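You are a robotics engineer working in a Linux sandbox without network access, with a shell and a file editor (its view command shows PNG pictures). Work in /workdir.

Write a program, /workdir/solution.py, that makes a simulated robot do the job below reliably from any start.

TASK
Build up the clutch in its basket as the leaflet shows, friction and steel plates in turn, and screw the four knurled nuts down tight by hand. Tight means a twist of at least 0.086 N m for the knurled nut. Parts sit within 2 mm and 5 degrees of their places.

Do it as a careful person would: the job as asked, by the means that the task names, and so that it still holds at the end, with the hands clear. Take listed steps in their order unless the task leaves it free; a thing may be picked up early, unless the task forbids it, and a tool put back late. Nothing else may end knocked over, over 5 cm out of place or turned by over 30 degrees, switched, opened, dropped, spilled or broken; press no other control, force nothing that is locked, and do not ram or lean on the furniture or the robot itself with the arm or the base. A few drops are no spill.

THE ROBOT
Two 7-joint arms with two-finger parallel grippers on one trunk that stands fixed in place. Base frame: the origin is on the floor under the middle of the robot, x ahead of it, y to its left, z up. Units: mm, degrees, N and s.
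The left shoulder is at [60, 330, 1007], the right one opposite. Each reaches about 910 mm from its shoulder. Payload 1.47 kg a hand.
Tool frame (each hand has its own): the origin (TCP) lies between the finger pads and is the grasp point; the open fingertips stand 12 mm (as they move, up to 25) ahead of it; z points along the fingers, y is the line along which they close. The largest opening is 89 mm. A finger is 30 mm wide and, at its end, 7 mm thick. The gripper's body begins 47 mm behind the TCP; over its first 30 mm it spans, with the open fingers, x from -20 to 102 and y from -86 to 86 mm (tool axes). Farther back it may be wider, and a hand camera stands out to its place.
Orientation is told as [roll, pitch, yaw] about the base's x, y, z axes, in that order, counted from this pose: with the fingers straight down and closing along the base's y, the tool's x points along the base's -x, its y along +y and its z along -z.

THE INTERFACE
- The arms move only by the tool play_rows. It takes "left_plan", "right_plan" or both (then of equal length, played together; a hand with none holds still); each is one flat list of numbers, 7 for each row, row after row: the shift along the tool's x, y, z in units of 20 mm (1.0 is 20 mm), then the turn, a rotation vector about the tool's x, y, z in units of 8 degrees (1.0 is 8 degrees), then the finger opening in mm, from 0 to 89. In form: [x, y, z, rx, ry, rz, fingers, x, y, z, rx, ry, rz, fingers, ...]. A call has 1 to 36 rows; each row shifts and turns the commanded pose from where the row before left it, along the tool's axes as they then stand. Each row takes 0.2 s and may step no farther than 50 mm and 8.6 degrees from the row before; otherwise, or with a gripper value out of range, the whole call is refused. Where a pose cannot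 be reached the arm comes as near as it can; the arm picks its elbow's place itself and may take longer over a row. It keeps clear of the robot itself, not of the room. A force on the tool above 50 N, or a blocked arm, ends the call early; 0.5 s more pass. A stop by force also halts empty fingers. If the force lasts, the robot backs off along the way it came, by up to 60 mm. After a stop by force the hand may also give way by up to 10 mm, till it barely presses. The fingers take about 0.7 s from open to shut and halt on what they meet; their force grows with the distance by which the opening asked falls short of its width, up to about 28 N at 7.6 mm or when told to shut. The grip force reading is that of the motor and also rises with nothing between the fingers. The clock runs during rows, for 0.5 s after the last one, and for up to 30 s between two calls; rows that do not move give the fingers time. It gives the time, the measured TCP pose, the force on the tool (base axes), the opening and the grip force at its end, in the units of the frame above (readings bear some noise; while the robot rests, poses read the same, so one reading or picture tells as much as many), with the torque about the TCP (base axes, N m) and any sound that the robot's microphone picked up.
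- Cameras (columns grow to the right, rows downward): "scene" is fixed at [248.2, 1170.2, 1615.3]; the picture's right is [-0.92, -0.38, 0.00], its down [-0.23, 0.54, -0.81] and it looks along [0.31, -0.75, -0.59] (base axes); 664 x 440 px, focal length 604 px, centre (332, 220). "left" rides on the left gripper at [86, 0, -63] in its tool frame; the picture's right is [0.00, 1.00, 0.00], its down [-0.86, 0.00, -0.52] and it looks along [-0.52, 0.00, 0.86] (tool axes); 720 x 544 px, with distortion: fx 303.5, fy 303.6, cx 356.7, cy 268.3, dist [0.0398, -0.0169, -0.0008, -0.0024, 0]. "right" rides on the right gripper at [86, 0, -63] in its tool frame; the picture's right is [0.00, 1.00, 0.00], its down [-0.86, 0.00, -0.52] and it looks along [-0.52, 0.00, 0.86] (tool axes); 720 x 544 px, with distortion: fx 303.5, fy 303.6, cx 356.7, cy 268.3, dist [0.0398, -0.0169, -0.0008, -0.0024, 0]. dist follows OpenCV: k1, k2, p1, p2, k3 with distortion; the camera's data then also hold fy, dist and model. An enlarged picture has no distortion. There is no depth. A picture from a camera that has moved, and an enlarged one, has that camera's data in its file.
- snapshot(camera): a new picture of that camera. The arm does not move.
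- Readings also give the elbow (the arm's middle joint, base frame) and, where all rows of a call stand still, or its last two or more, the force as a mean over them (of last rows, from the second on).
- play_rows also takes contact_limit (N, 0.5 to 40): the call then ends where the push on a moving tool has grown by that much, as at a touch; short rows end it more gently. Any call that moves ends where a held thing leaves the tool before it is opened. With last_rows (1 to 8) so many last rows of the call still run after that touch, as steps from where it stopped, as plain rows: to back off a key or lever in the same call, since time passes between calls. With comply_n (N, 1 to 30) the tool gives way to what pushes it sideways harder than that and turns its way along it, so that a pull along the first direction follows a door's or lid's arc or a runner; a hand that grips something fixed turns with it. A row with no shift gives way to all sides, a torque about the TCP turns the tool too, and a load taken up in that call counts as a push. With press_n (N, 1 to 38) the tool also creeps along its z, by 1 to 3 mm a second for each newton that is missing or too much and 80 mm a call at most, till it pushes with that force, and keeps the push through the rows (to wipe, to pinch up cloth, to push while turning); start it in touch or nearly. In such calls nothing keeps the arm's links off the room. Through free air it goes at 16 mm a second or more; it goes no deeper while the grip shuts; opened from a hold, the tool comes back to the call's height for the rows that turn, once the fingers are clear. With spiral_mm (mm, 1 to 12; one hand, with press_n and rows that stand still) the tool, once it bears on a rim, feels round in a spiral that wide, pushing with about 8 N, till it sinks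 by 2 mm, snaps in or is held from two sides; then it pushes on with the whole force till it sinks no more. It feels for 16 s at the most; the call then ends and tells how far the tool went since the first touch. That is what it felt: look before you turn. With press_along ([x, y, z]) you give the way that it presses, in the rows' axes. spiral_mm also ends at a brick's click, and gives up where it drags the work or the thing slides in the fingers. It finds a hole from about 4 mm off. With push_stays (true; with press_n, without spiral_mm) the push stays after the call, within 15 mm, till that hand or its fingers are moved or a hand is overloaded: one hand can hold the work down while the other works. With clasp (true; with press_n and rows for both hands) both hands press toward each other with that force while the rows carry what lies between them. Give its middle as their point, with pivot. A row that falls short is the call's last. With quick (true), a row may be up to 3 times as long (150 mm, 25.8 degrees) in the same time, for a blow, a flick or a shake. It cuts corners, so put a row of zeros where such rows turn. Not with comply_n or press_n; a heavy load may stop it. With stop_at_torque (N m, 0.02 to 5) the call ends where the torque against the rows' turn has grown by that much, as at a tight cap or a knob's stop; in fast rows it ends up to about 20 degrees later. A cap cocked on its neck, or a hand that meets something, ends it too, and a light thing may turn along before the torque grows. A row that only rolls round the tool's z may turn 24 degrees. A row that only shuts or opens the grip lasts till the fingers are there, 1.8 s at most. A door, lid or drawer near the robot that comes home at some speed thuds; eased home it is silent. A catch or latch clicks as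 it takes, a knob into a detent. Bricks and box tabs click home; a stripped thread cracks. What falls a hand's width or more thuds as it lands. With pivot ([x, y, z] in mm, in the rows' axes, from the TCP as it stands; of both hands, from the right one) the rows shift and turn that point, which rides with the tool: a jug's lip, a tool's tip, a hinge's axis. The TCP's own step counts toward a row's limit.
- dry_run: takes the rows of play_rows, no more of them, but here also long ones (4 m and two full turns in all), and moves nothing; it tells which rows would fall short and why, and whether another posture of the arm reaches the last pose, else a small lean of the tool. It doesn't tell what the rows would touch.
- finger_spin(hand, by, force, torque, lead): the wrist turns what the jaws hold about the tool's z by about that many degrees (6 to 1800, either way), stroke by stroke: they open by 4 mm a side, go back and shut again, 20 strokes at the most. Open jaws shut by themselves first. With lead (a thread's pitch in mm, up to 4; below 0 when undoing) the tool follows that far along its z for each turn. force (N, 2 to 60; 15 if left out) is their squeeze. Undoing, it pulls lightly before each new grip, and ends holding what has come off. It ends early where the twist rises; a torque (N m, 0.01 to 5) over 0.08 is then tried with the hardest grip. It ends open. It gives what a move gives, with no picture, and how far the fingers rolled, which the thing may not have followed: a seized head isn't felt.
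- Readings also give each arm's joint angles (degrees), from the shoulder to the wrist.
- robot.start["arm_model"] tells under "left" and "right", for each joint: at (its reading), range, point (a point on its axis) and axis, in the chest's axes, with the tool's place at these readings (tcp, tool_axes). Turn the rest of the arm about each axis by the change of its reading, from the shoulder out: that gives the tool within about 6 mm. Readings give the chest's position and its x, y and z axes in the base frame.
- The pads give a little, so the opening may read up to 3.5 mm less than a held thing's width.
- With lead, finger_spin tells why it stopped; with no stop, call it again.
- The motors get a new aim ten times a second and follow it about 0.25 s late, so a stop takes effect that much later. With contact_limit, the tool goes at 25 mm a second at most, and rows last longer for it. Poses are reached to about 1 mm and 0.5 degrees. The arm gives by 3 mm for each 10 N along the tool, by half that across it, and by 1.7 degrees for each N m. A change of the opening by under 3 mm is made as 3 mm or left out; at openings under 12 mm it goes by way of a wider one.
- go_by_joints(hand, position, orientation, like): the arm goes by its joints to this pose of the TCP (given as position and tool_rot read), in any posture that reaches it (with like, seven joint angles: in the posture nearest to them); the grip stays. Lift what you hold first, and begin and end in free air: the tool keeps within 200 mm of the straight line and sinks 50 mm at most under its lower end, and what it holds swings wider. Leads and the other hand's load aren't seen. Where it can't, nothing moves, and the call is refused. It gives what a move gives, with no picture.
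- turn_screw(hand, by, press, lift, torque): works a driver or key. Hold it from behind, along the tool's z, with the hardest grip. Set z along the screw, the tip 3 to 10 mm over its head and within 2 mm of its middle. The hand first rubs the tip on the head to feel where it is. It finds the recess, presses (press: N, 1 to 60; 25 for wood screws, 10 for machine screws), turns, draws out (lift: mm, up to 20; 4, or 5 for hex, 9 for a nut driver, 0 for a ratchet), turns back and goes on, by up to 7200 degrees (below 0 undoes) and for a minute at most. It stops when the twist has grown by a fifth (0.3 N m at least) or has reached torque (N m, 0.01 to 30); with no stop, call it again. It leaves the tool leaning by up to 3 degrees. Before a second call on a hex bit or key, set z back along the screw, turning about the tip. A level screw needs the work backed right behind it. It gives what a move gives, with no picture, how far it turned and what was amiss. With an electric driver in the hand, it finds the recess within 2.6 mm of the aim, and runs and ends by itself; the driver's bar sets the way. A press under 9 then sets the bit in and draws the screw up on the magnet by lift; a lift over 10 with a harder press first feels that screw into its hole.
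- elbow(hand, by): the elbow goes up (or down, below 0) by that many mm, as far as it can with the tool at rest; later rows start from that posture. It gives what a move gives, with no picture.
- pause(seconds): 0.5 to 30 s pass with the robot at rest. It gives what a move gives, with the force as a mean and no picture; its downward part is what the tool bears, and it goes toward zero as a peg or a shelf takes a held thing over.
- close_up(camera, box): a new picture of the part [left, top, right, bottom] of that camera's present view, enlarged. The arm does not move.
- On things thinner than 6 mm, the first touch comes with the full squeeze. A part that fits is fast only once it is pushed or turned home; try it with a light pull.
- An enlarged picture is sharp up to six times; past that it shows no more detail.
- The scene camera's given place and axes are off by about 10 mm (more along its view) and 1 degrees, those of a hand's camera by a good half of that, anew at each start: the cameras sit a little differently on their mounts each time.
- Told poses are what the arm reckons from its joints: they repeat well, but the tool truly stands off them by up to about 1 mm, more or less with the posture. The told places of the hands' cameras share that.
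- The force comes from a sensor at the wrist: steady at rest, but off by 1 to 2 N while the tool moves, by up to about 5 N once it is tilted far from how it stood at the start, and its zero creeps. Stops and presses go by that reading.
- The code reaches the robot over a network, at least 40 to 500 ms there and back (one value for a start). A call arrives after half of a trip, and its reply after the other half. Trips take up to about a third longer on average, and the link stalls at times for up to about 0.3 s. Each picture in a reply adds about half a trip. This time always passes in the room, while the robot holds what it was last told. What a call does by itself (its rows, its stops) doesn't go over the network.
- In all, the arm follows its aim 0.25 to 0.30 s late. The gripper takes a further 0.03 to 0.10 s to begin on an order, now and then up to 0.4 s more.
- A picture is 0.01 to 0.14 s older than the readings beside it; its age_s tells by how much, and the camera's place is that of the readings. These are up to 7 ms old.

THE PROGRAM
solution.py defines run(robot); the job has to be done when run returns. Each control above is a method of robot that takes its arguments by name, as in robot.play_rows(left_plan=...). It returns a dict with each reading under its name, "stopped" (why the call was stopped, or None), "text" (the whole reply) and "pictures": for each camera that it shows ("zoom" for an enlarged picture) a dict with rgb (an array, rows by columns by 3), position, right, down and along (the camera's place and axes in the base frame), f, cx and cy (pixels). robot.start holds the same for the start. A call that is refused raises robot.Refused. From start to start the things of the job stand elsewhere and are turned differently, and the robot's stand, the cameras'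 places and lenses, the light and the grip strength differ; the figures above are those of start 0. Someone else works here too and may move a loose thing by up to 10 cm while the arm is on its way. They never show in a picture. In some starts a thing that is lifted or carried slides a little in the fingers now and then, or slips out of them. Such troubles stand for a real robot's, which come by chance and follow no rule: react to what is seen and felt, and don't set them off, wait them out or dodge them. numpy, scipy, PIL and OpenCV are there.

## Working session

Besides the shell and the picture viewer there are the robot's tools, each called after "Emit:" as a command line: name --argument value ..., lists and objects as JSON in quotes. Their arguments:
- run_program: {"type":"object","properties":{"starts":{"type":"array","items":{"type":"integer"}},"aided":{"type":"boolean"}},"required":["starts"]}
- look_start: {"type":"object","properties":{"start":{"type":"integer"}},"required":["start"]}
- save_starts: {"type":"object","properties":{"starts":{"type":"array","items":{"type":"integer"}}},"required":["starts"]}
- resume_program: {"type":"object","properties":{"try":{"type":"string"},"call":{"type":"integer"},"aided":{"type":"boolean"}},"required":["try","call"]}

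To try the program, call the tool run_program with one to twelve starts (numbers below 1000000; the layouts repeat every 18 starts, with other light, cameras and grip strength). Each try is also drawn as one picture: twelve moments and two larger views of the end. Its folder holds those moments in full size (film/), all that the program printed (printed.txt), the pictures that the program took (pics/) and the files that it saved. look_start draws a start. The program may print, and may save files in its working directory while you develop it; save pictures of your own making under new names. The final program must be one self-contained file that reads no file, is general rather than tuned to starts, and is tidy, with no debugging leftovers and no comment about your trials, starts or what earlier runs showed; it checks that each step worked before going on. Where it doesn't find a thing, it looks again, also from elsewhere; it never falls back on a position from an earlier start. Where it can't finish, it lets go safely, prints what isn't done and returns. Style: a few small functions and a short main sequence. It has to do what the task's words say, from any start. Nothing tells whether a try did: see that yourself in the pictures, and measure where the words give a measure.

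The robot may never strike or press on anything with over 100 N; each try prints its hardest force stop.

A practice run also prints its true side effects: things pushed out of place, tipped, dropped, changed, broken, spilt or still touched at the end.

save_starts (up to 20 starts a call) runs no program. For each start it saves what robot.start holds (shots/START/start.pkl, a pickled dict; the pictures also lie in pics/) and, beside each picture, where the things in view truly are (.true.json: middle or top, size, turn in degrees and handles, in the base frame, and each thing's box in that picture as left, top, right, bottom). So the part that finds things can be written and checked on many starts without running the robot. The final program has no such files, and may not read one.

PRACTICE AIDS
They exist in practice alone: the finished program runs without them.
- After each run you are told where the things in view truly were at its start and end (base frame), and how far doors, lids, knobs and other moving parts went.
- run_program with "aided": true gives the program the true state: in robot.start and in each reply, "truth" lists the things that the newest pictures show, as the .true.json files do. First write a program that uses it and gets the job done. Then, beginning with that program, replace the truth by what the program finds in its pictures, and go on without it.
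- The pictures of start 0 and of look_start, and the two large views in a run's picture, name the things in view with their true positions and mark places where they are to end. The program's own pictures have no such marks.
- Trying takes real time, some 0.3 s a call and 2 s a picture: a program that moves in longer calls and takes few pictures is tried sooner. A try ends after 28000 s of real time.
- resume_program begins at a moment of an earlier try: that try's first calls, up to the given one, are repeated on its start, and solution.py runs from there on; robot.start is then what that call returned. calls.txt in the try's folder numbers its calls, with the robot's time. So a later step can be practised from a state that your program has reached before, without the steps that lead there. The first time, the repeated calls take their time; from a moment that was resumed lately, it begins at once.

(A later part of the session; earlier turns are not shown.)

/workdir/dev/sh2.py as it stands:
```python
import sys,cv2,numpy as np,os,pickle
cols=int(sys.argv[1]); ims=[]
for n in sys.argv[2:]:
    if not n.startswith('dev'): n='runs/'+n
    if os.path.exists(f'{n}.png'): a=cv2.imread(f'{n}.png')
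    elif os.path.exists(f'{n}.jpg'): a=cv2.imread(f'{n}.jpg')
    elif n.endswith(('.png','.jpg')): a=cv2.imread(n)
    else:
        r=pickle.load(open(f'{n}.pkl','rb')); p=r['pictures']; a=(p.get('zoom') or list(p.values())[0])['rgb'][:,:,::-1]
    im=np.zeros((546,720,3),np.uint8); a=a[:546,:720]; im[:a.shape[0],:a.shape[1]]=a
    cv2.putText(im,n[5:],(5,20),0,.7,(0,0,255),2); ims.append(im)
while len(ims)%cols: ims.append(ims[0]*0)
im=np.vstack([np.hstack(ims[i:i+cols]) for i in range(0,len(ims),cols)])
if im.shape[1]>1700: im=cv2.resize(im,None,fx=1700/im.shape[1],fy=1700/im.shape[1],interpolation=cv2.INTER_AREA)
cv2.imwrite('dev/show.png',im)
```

```bash
cd /workdir; for s in 40 41 43 44 45 46 47 48 49 50 51; do echo -n "$s: "; grep -E 'twist [-0-9]|== (nut|final)' runs/035_start$s/log.txt | grep -v untwist | sed -E 's/.*== nut ([0-9]).*/| n\1/; s/.*== final tightening ([0-9]).*/| f\1/; s/.*twist (-?[0-9.]+).*/\1/' | sed 's/^0\././' | tr '\n' ' '; tail -1 runs/035_start$s/log.txt; done; python3 dev/sh2.py 3 035_start42/v067 035_start42/v068 035_start42/v069
```

```text
40: | n1 .055 .073 .09 .102 .109 | n2 .015 .04 .112 .09 .149 | n3 .009 .015 .014 .087 .101 .058 .13 | n4 .011 .014 .018 .078 .111 .099 .103 | f1 .037 .144 | f2 .1 | f3 .129 | f4 .128 [ 854 1730.4] end real 5209
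41: | n1 .043 .074 .116 .162 .145 | n2 .029 .047 .087 .112 .13 | n3 .012 .046 .017 .104 .091 .128 | n4 .041 .024 .04 .096 .087 .076 .077 .114 | f1 .095 | f2 .099 | f3 .1 | f4 .1 [ 785 1567.8] end real 4927
43: | n1 .037 .052 .11 .041 .11 .097 | n2 .022 .046 .115 .095 .114 | n3 .031 .025 .024 .08 .082 .07 .101 .106 .086 | n4 .026 .025 .101 .169 .108 | f1 .049 .119 | f2 .114 | f3 .141 | f4 .105 [ 796 1558.6] end real 4820
44: | n1 .027 .047 .141 .153 .135 | n2 .039 .032 .069 .145 .17 .12 | n3 .043 .037 -0.002 .06 .139 .126 .126 | n4 -0.002 .013 .037 .128 .129 .129 | f1 .116 | f2 .11 | f3 .133 | f4 .094 [ 756 1615.4] end real 5177
45: | n1 .016 .048 .062 .076 .078 .079 .076 .064 .042 .05 .053 .059 | n2 .009 .025 .068 .088 .06 .069 .111 .048 .079 .071 | n3 .014 .017 -0.004 .116 .061 .089 .074 .045 .058 .086 .085 .071 | n4 .007 .014 .045 .075 .057 .067 .068 .068 .071 .065 .066 .059 | f1 .06 .132 | f2 .102 | f3 .056 .063 .062 .043 .072 .052 .082 .074 .069 .061 .046 .077 .093 | f4 .047 .08 .072 .064 .082 .066 .087 [1067 2399.6] end real 8119
46: | n1 .055 .092 .158 .115 | n2 .01 .021 .081 .142 .11 .1 | n3 .046 .032 .046 .14 .117 .08 .123 | n4 .02 .017 .048 .093 .12 .12 | f1 .048 .13 | f2 .103 | f3 .108 | f4 .129 [ 852 1786.7] end real 5050
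47: | n1 .042 .082 .112 .132 .123 | n2 .02 .049 .099 .08 .099 .119 | n3 .028 .021 .045 .08 .169 .118 .135 | n4 .021 .047 .105 .132 .091 | f1 .059 .142 | f2 .14 | f3 .115 | f4 .139 [ 794 1577.0] end real 4783
48: | n1 .047 .069 .091 .139 .136 | n2 .01 .04 .113 .075 .139 .106 | n3 .05 .031 .015 .114 .089 .114 | n4 .034 .034 .027 .153 .082 .1 .08 .1 | f1 .038 .122 | f2 .101 | f3 .132 | f4 .066 .1 [ 777 1514.2] end real 4870
49: | n1 .043 .04 .092 .083 .078 .062 .083 .127 .107 | n2 .01 .025 .1 .109 .135 | n3 .004 -0.018 .005 .055 .153 .071 .131 .061 .071 .092 | n4 -0.013 -0.012 -0.013 .037 .139 .167 .107 | f1 .111 | f2 .077 .074 .131 | f3 .069 .074 .118 | f4 .075 .095 [ 830 1604.3] end real 5462
50: | n1 .033 .058 .117 .091 .1 | n2 .002 .049 .092 .079 .073 .129 .073 .07 .089 | n3 .013 .01 .037 .088 .082 .113 .088 | n4 .022 .013 .017 .105 .094 .075 .075 .085 .119 | f1 .018 .103 | f2 .1 | f3 .072 .1 | f4 .088 [ 791 1757.9] end real 5711
51: | n1 .035 .114 .154 .121 | n2 .011 .062 .091 .142 .092 | n3 .045 .034 .005 .126 .129 .094 | n4 -0.02 .01 .031 .155 .121 .09 | f1 .031 .129 | f2 .101 | f3 .126 | f4 .101 [ 837 1710.5] end real 5007
```

View /workdir/dev/show.png

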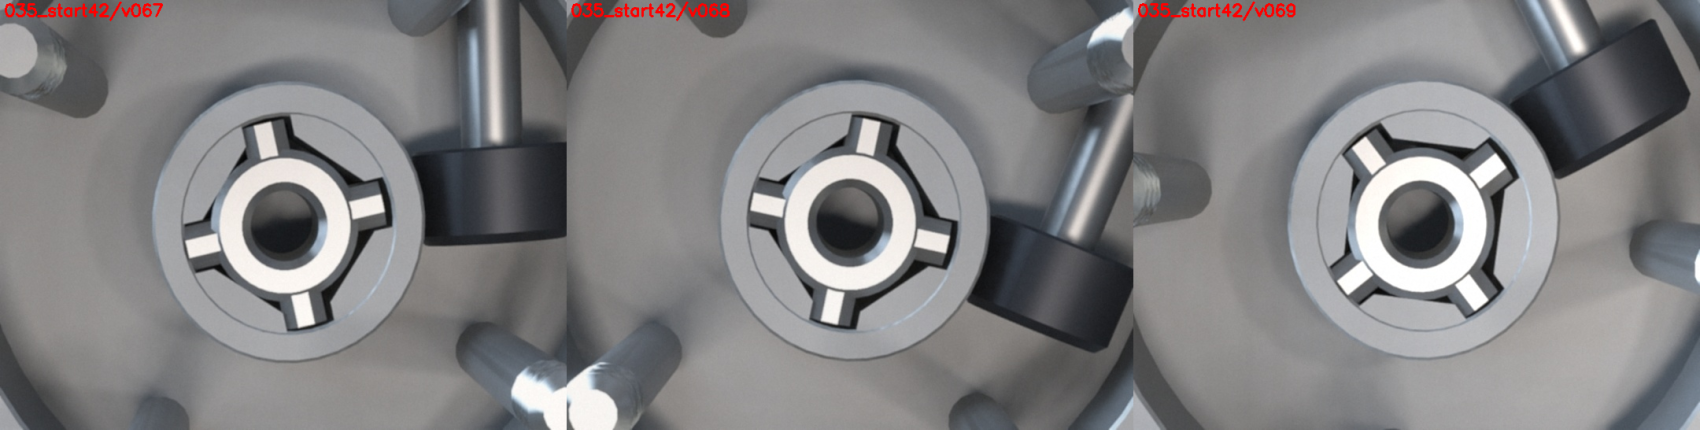

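```bash
cd /workdir; for s in 13 14 15 17 18 19; do echo "## $s"; grep -E 'twist [-0-9]|== (nut|final)' runs/029_start$s/log.txt | sed -E 's/.*== nut ([0-9]).*/\n n\1/; s/.*== final tightening ([0-9]).*/\n f\1/; s/.*twist (-?[0-9.]+).*grip ([0-9.]+) \[\(\[([0-9.]+), ([0-9.]+), ([0-9.]+)\], (-?[0-9.]+).*/\1@\6/' | sed 's/^0\././; s/\.0$//' | tr '\n' ' ' ; grep -m1 -o 'grip [0-9.]*' runs/029_start$s/log.txt; done; ls runs/035_start45 | grep -v '^[vd][0-9]'; for s in 40 41 43 44 45 46 47 48 49 50 51; do grep -m1 -o 'grip [0-9.]*' runs/035_start$s/log.txt; done | tr '\n' ' '
```

```text
## 13
  n1 ## 14
  n1 .047@4 .075@-77 .1@-147 .105@-161 .046@-167 .064@-172 .065@-176 .114@-179   n2 [ 548  997.8]    twist 0.021 [767.43 176.72 833.79] grip 25.0 [] [ 557 1011.0]    twist 0.059 [767.43 176.72 833.51] grip 25.0 [] [ 566 1024.3]    twist 0.078 [767.43 176.72 833.23] grip 25.0 [] [ 575 1037.6]    twist 0.077 [767.43 176.72 832.94] grip 25.0 [] [ 584 1050.6]    twist 0.11 [767.43 176.72 832.83] grip 25.0 [] [ 593 1064.2]    twist 0.092 [767.43 176.72 832.83] grip 25.0 [] [ 602 1077.4]    twist 0.081 [767.43 176.72 832.83] grip 25.0 [] [ 611 1092.2]    twist 0.074 [767.43 176.72 832.83] grip 25.0 [] [ 620 1107.2]    twist 0.095 [767.43 176.72 832.83] grip 25.0 []   n3 [ 668 1268.4]    twist 0.063 [802.52 175.44 834.39] grip 24.6 [] [ 676 1281.7]    twist 0.017 [802.52 175.44 834.16] grip 24.6 [] [ 684 1293.6]    twist 0.044 [802.52 175.44 833.92] grip 24.6 [] [ 692 1307.7]    twist 0.092 [802.52 175.44 833.68] grip 24.6 [] [ 700 1319.7]    twist 0.103 [802.52 175.44 833.45] grip 24.6 [] [ 708 1331.5]    twist 0.092 [802.52 175.44 833.38] grip 24.6 []   n4 .003@10 .011@-76 .052@-161 .078@119 .095@111 .073@107 .144@105 .144@104   f1 .051@108 .143@108   f2 [ 854 1654.1]    twist 0.089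 [767.54 176.56 832.5 ] grip 24.4 []   f3 [ 869 1679.6]    twist 0.11 [803.03 175.55 832.5 ] grip 24.4 []   f4 .105@96 grip 25.0
## 15
  n1 .063@4 .071@-80 .105@-157 .124@169 .142@158   n2 .004@-13 .053@-116 .114@150 .165@112 .128@105   n3 [ 609 1092.7]    twist 0.065 [802.56 176.09 833.46] grip 28.0 [] [ 617 1103.4]    twist 0.054 [802.56 176.09 833.23] grip 28.0 [] [ 625 1114.0]    twist 0.074 [802.56 176.09 832.99] grip 28.0 [] [ 633 1124.8]    twist 0.09 [802.56 176.09 832.75] grip 28.0 [] [ 641 1135.2]    twist 0.122 [802.56 176.09 832.52] grip 28.0 [] [ 649 1145.9]    twist 0.151 [802.56 176.09 832.45] grip 28.0 []   n4 [ 694 1294.5]    twist 0.023 [766.69 141.83 833.55] grip 28.2 [] [ 702 1305.2]    twist 0.032 [766.69 141.83 833.31] grip 28.2 [] [ 710 1315.9]    twist 0.022 [766.69 141.83 833.08] grip 28.2 [] [ 718 1326.5]    twist 0.076 [766.69 141.83 832.84] grip 28.2 [] [ 726 1337.3]    twist 0.142 [766.69 141.83 832.61] grip 28.2 [] [ 734 1348.0]    twist 0.125 [766.69 141.83 832.54] grip 28.2 [] [ 742 1358.8]    twist 0.149 [766.69 141.83 832.54] grip 28.2 []   f1 .085@104 .13@104   f2 .119@86   f3 [ 793 1436.4]    twist 0.148 [802.49 176.62 831.91] grip 28.2 []   f4 [ 811 1462.2]    twist 0.17 [766.67 142.11 831.91] grip 28.2 [] grip 28.5
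## 17
  n1 .055@3 .073@-80 .146@-149 .117@-160 .118@-166   n2 .019@-11 .029@-113 .171@166 .09@157 .109@153   n3 grip 25.2
## 18
  n1 -0.002@7 .072@-76 .097@-153 .089@-175 .064@173 .112@165   n2 -0.009@-10 .018@-112 .115@152 .124@128 .094@122   n3 [ 619 1149.8]    twist -0.003 [802.27 176.48 832.86] grip 27.5 [] [ 627 1161.4]    twist 0.021 [802.27 176.48 832.63] grip 27.5 [] [ 635 1173.0]    twist 0.005 [802.27 176.48 832.39] grip 27.5 [] [ 643 1184.2]    twist 0.135 [802.27 176.48 832.16] grip 27.5 [] [ 651 1197.1]    twist 0.049 [802.27 176.48 831.92] grip 27.5 [] [ 659 1208.4]    twist 0.063 [802.27 176.48 831.85] grip 27.5 [] [ 667 1219.7]    twist 0.086 [802.27 176.48 831.85] grip 27.5 [] [ 675 1231.0]    twist 0.114 [802.27 176.48 831.85] grip 27.5 [] [ 683 1242.4]    twist 0.044 [802.27 176.48 831.85] grip 27.5 [] [ 691 1253.7]    twist 0.12 [802.27 176.48 831.85] grip 27.5 []   n4 [ 736 1409.3]    twist -0.003 [766.32 141.91 833.2 ] grip 28.4 [] [ 744 1423.0]    twist 0.007 [766.32 141.91 832.96] grip 28.4 [] [ 752 1434.6]    twist -0.003 [766.32 141.91 832.73] grip 28.4 [] [ 760 1446.0]    twist 0.077 [766.32 141.91 832.49] grip 28.4 [] [ 768 1457.6]    twist 0.119 [766.32 141.91 832.25] grip 28.4 [] [ 776 1472.1]    twist 0.091 [766.32 141.91 832.18] grip 28.4 [] [ 784 1483.3]    twist 0.094 [766.32 141.91 832.18] grip 28.4 []   f1 .118@108   f2 .091@91   f3 [ 829 1552.4]    twist 0.089 [802.7  176.16 831.9 ] grip 28.4 []   f4 [ 843 1573.9]    twist 0.097 [766.2  142.01 831.9 ] grip 28.4 [] grip 27.3
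## 19
  n1 .058@8 .123@-70 .163@-134 .152@-149   n2 .033@-7 .046@-108 .123@-178 .11@176 .103@173   n3 [ 608 1269.7]    twist 0.061 [803.22 176.5  833.39] grip 27.9 [] [ 616 1282.5]    twist 0.06 [803.22 176.5  833.16] grip 27.9 [] [ 624 1295.4]    twist 0.038 [803.22 176.5  832.92] grip 27.9 [] [ 632 1308.2]    twist 0.122 [803.22 176.5  832.68] grip 27.9 [] [ 640 1321.1]    twist 0.113 [803.22 176.5  832.45] grip 27.9 [] [ 648 1334.3]    twist 0.132 [803.22 176.5  832.38] grip 27.9 []   n4 [ 696 1502.9]    twist 0.023 [767.51 141.71 833.57] grip 27.8 [] [ 704 1515.8]    twist 0.014 [767.51 141.71 833.34] grip 27.8 [] [ 712 1531.0]    twist 0.061 [767.51 141.71 833.1 ] grip 27.8 [] [ 720 1543.7]    twist 0.123 [767.51 141.71 832.87] grip 27.8 [] [ 728 1556.4]    twist 0.109 [767.51 141.71 832.63] grip 27.8 [] [ 736 1569.4]    twist 0.123 [767.51 141.71 832.56] grip 27.8 []   f1 .043@131 .137@113   f2 .066@109 .145@103   f3 [ 796 1673.9]    twist 0.13 [803.09 176.88 831.96] grip 27.8 []   f4 [ 810 1697.6]    twist 0.133 [767.55 141.8  831.96] grip 27.8 [] grip 28.0
calls.txt
film
film.png
log.txt
pics
printed.txt
solution.py
state_final_tightening_1.pkl
state_final_tightening_2.pkl
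state_final_tightening_3.pkl
state_final_tightening_4.pkl
state_nut_1.pkl
state_nut_2.pkl
state_nut_3.pkl
state_nut_4.pkl
state_plate_1.pkl
state_plate_2.pkl
state_plate_3.pkl
state_plate_4.pkl
state_plate_5.pkl
state_plate_6.pkl
state_plate_7.pkl
state_spring_1.pkl
state_spring_2.pkl
state_spring_3.pkl
state_spring_4.pkl
state_the_hub.pkl
state_the_lifter.pkl
state_the_pressure_plate.pkl
grip 28.1 grip 27.9 grip 28.5 grip 27.8 grip 22.5 grip 28.2 grip 27.7 grip 28.2 grip 27.5 grip 27.5 grip 27.6 
```

```bash
cd /workdir; cat dev/x2.py dev/x3.py | cut -c1-200 | head -60; for d in runs/0[012]*; do n=$(cat $d/printed.txt $d/log.txt 2>/dev/null | grep -ciE 'torque|twist|spin|stroke'); [ "$n" -gt 3 ] && echo -n "$d:$n "; done
```

```text
def steps(work):
    restore(work)
    def test(work):
        seat = raised(work.hub, 4.4 + 13)
        for i in range(2):
            rub_down(work, seat); log(STATE['robot'].pause(seconds=.5)['text'][:300])
            check_seated(work, STEEL, seat, 1.6)
    yield 'test', test, ()
_play = Arm.play
def play(s, steps, **o):
    r = _play(s, steps, **o)
    if 'press_n' in o: log('press', v6(s.pose), s.read('force'), 'tip', lowest_tip(s.pose, 83), s.reading['text'][:400])
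    return r
Arm.play = play
def steps(work):
    restore(work)
    def test(work):
        arm = work.left; R = STATE['robot']
        def nut(): return [(t['centre'], t['yaw']) for t in R.snapshot(camera='left')['truth'] if t['name'] == 'knurled nut' and t['centre'][2] > 800]
        def mz(): return round(float((arm.read('moment') + np.cross(arm.read('position') - point, arm.read('force')) / 1000)[2]), 3)
        headings = 28.48 - 8.5 * np.arange(11); lean = 18
        point = np.array([802.84, 143.61, 831.35])
        arm.opening = 22
        arm.go(hand_pose(point, headings[-1], lean, TIP), rest=3)
        r = R.pause(seconds=1); log(r['text']); log(nut())
        for i in range(4):
            arm.reading = R.pause(seconds=.5); log('rest', arm.read('moment'), arm.read('force'))
        for k in range(7):
            turn = [hand_pose(point, h, lean, TIP) for h in headings]
            arm.play([(p, 22) for p in turn[-2::-1]] + [(turn[0], 22)] * 2); a = mz()
            arm.play([(turn[0], 0)] * 3); out = [a, mz()]
            for j in (2, 4, 6, 8, 10):
                arm.play([(p, 0) for p in turn[j - 1:j + 1]]); out.append(mz())
            arm.reading = R.pause(seconds=1); out.append(mz())
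            arm.play([(turn[-1], 22)] * 3); out.append(mz())
            log(k, out, nut())
            if k < 3: point[2] -= .23
        arm.look(point, 60)
    yield 'test', test, ()
runs/018_start0:6 runs/021_start0:13 runs/027_start11:13 runs/027_start5:13 runs/027_start7:13 runs/029_start13:5 runs/029_start14:105 runs/029_start15:97 runs/029_start17:48 runs/029_start18:101 runs/029_start19:96 runs/029_start20:95 runs/029_start22:67 runs/029_start26:95 runs/029_start27:95 
```

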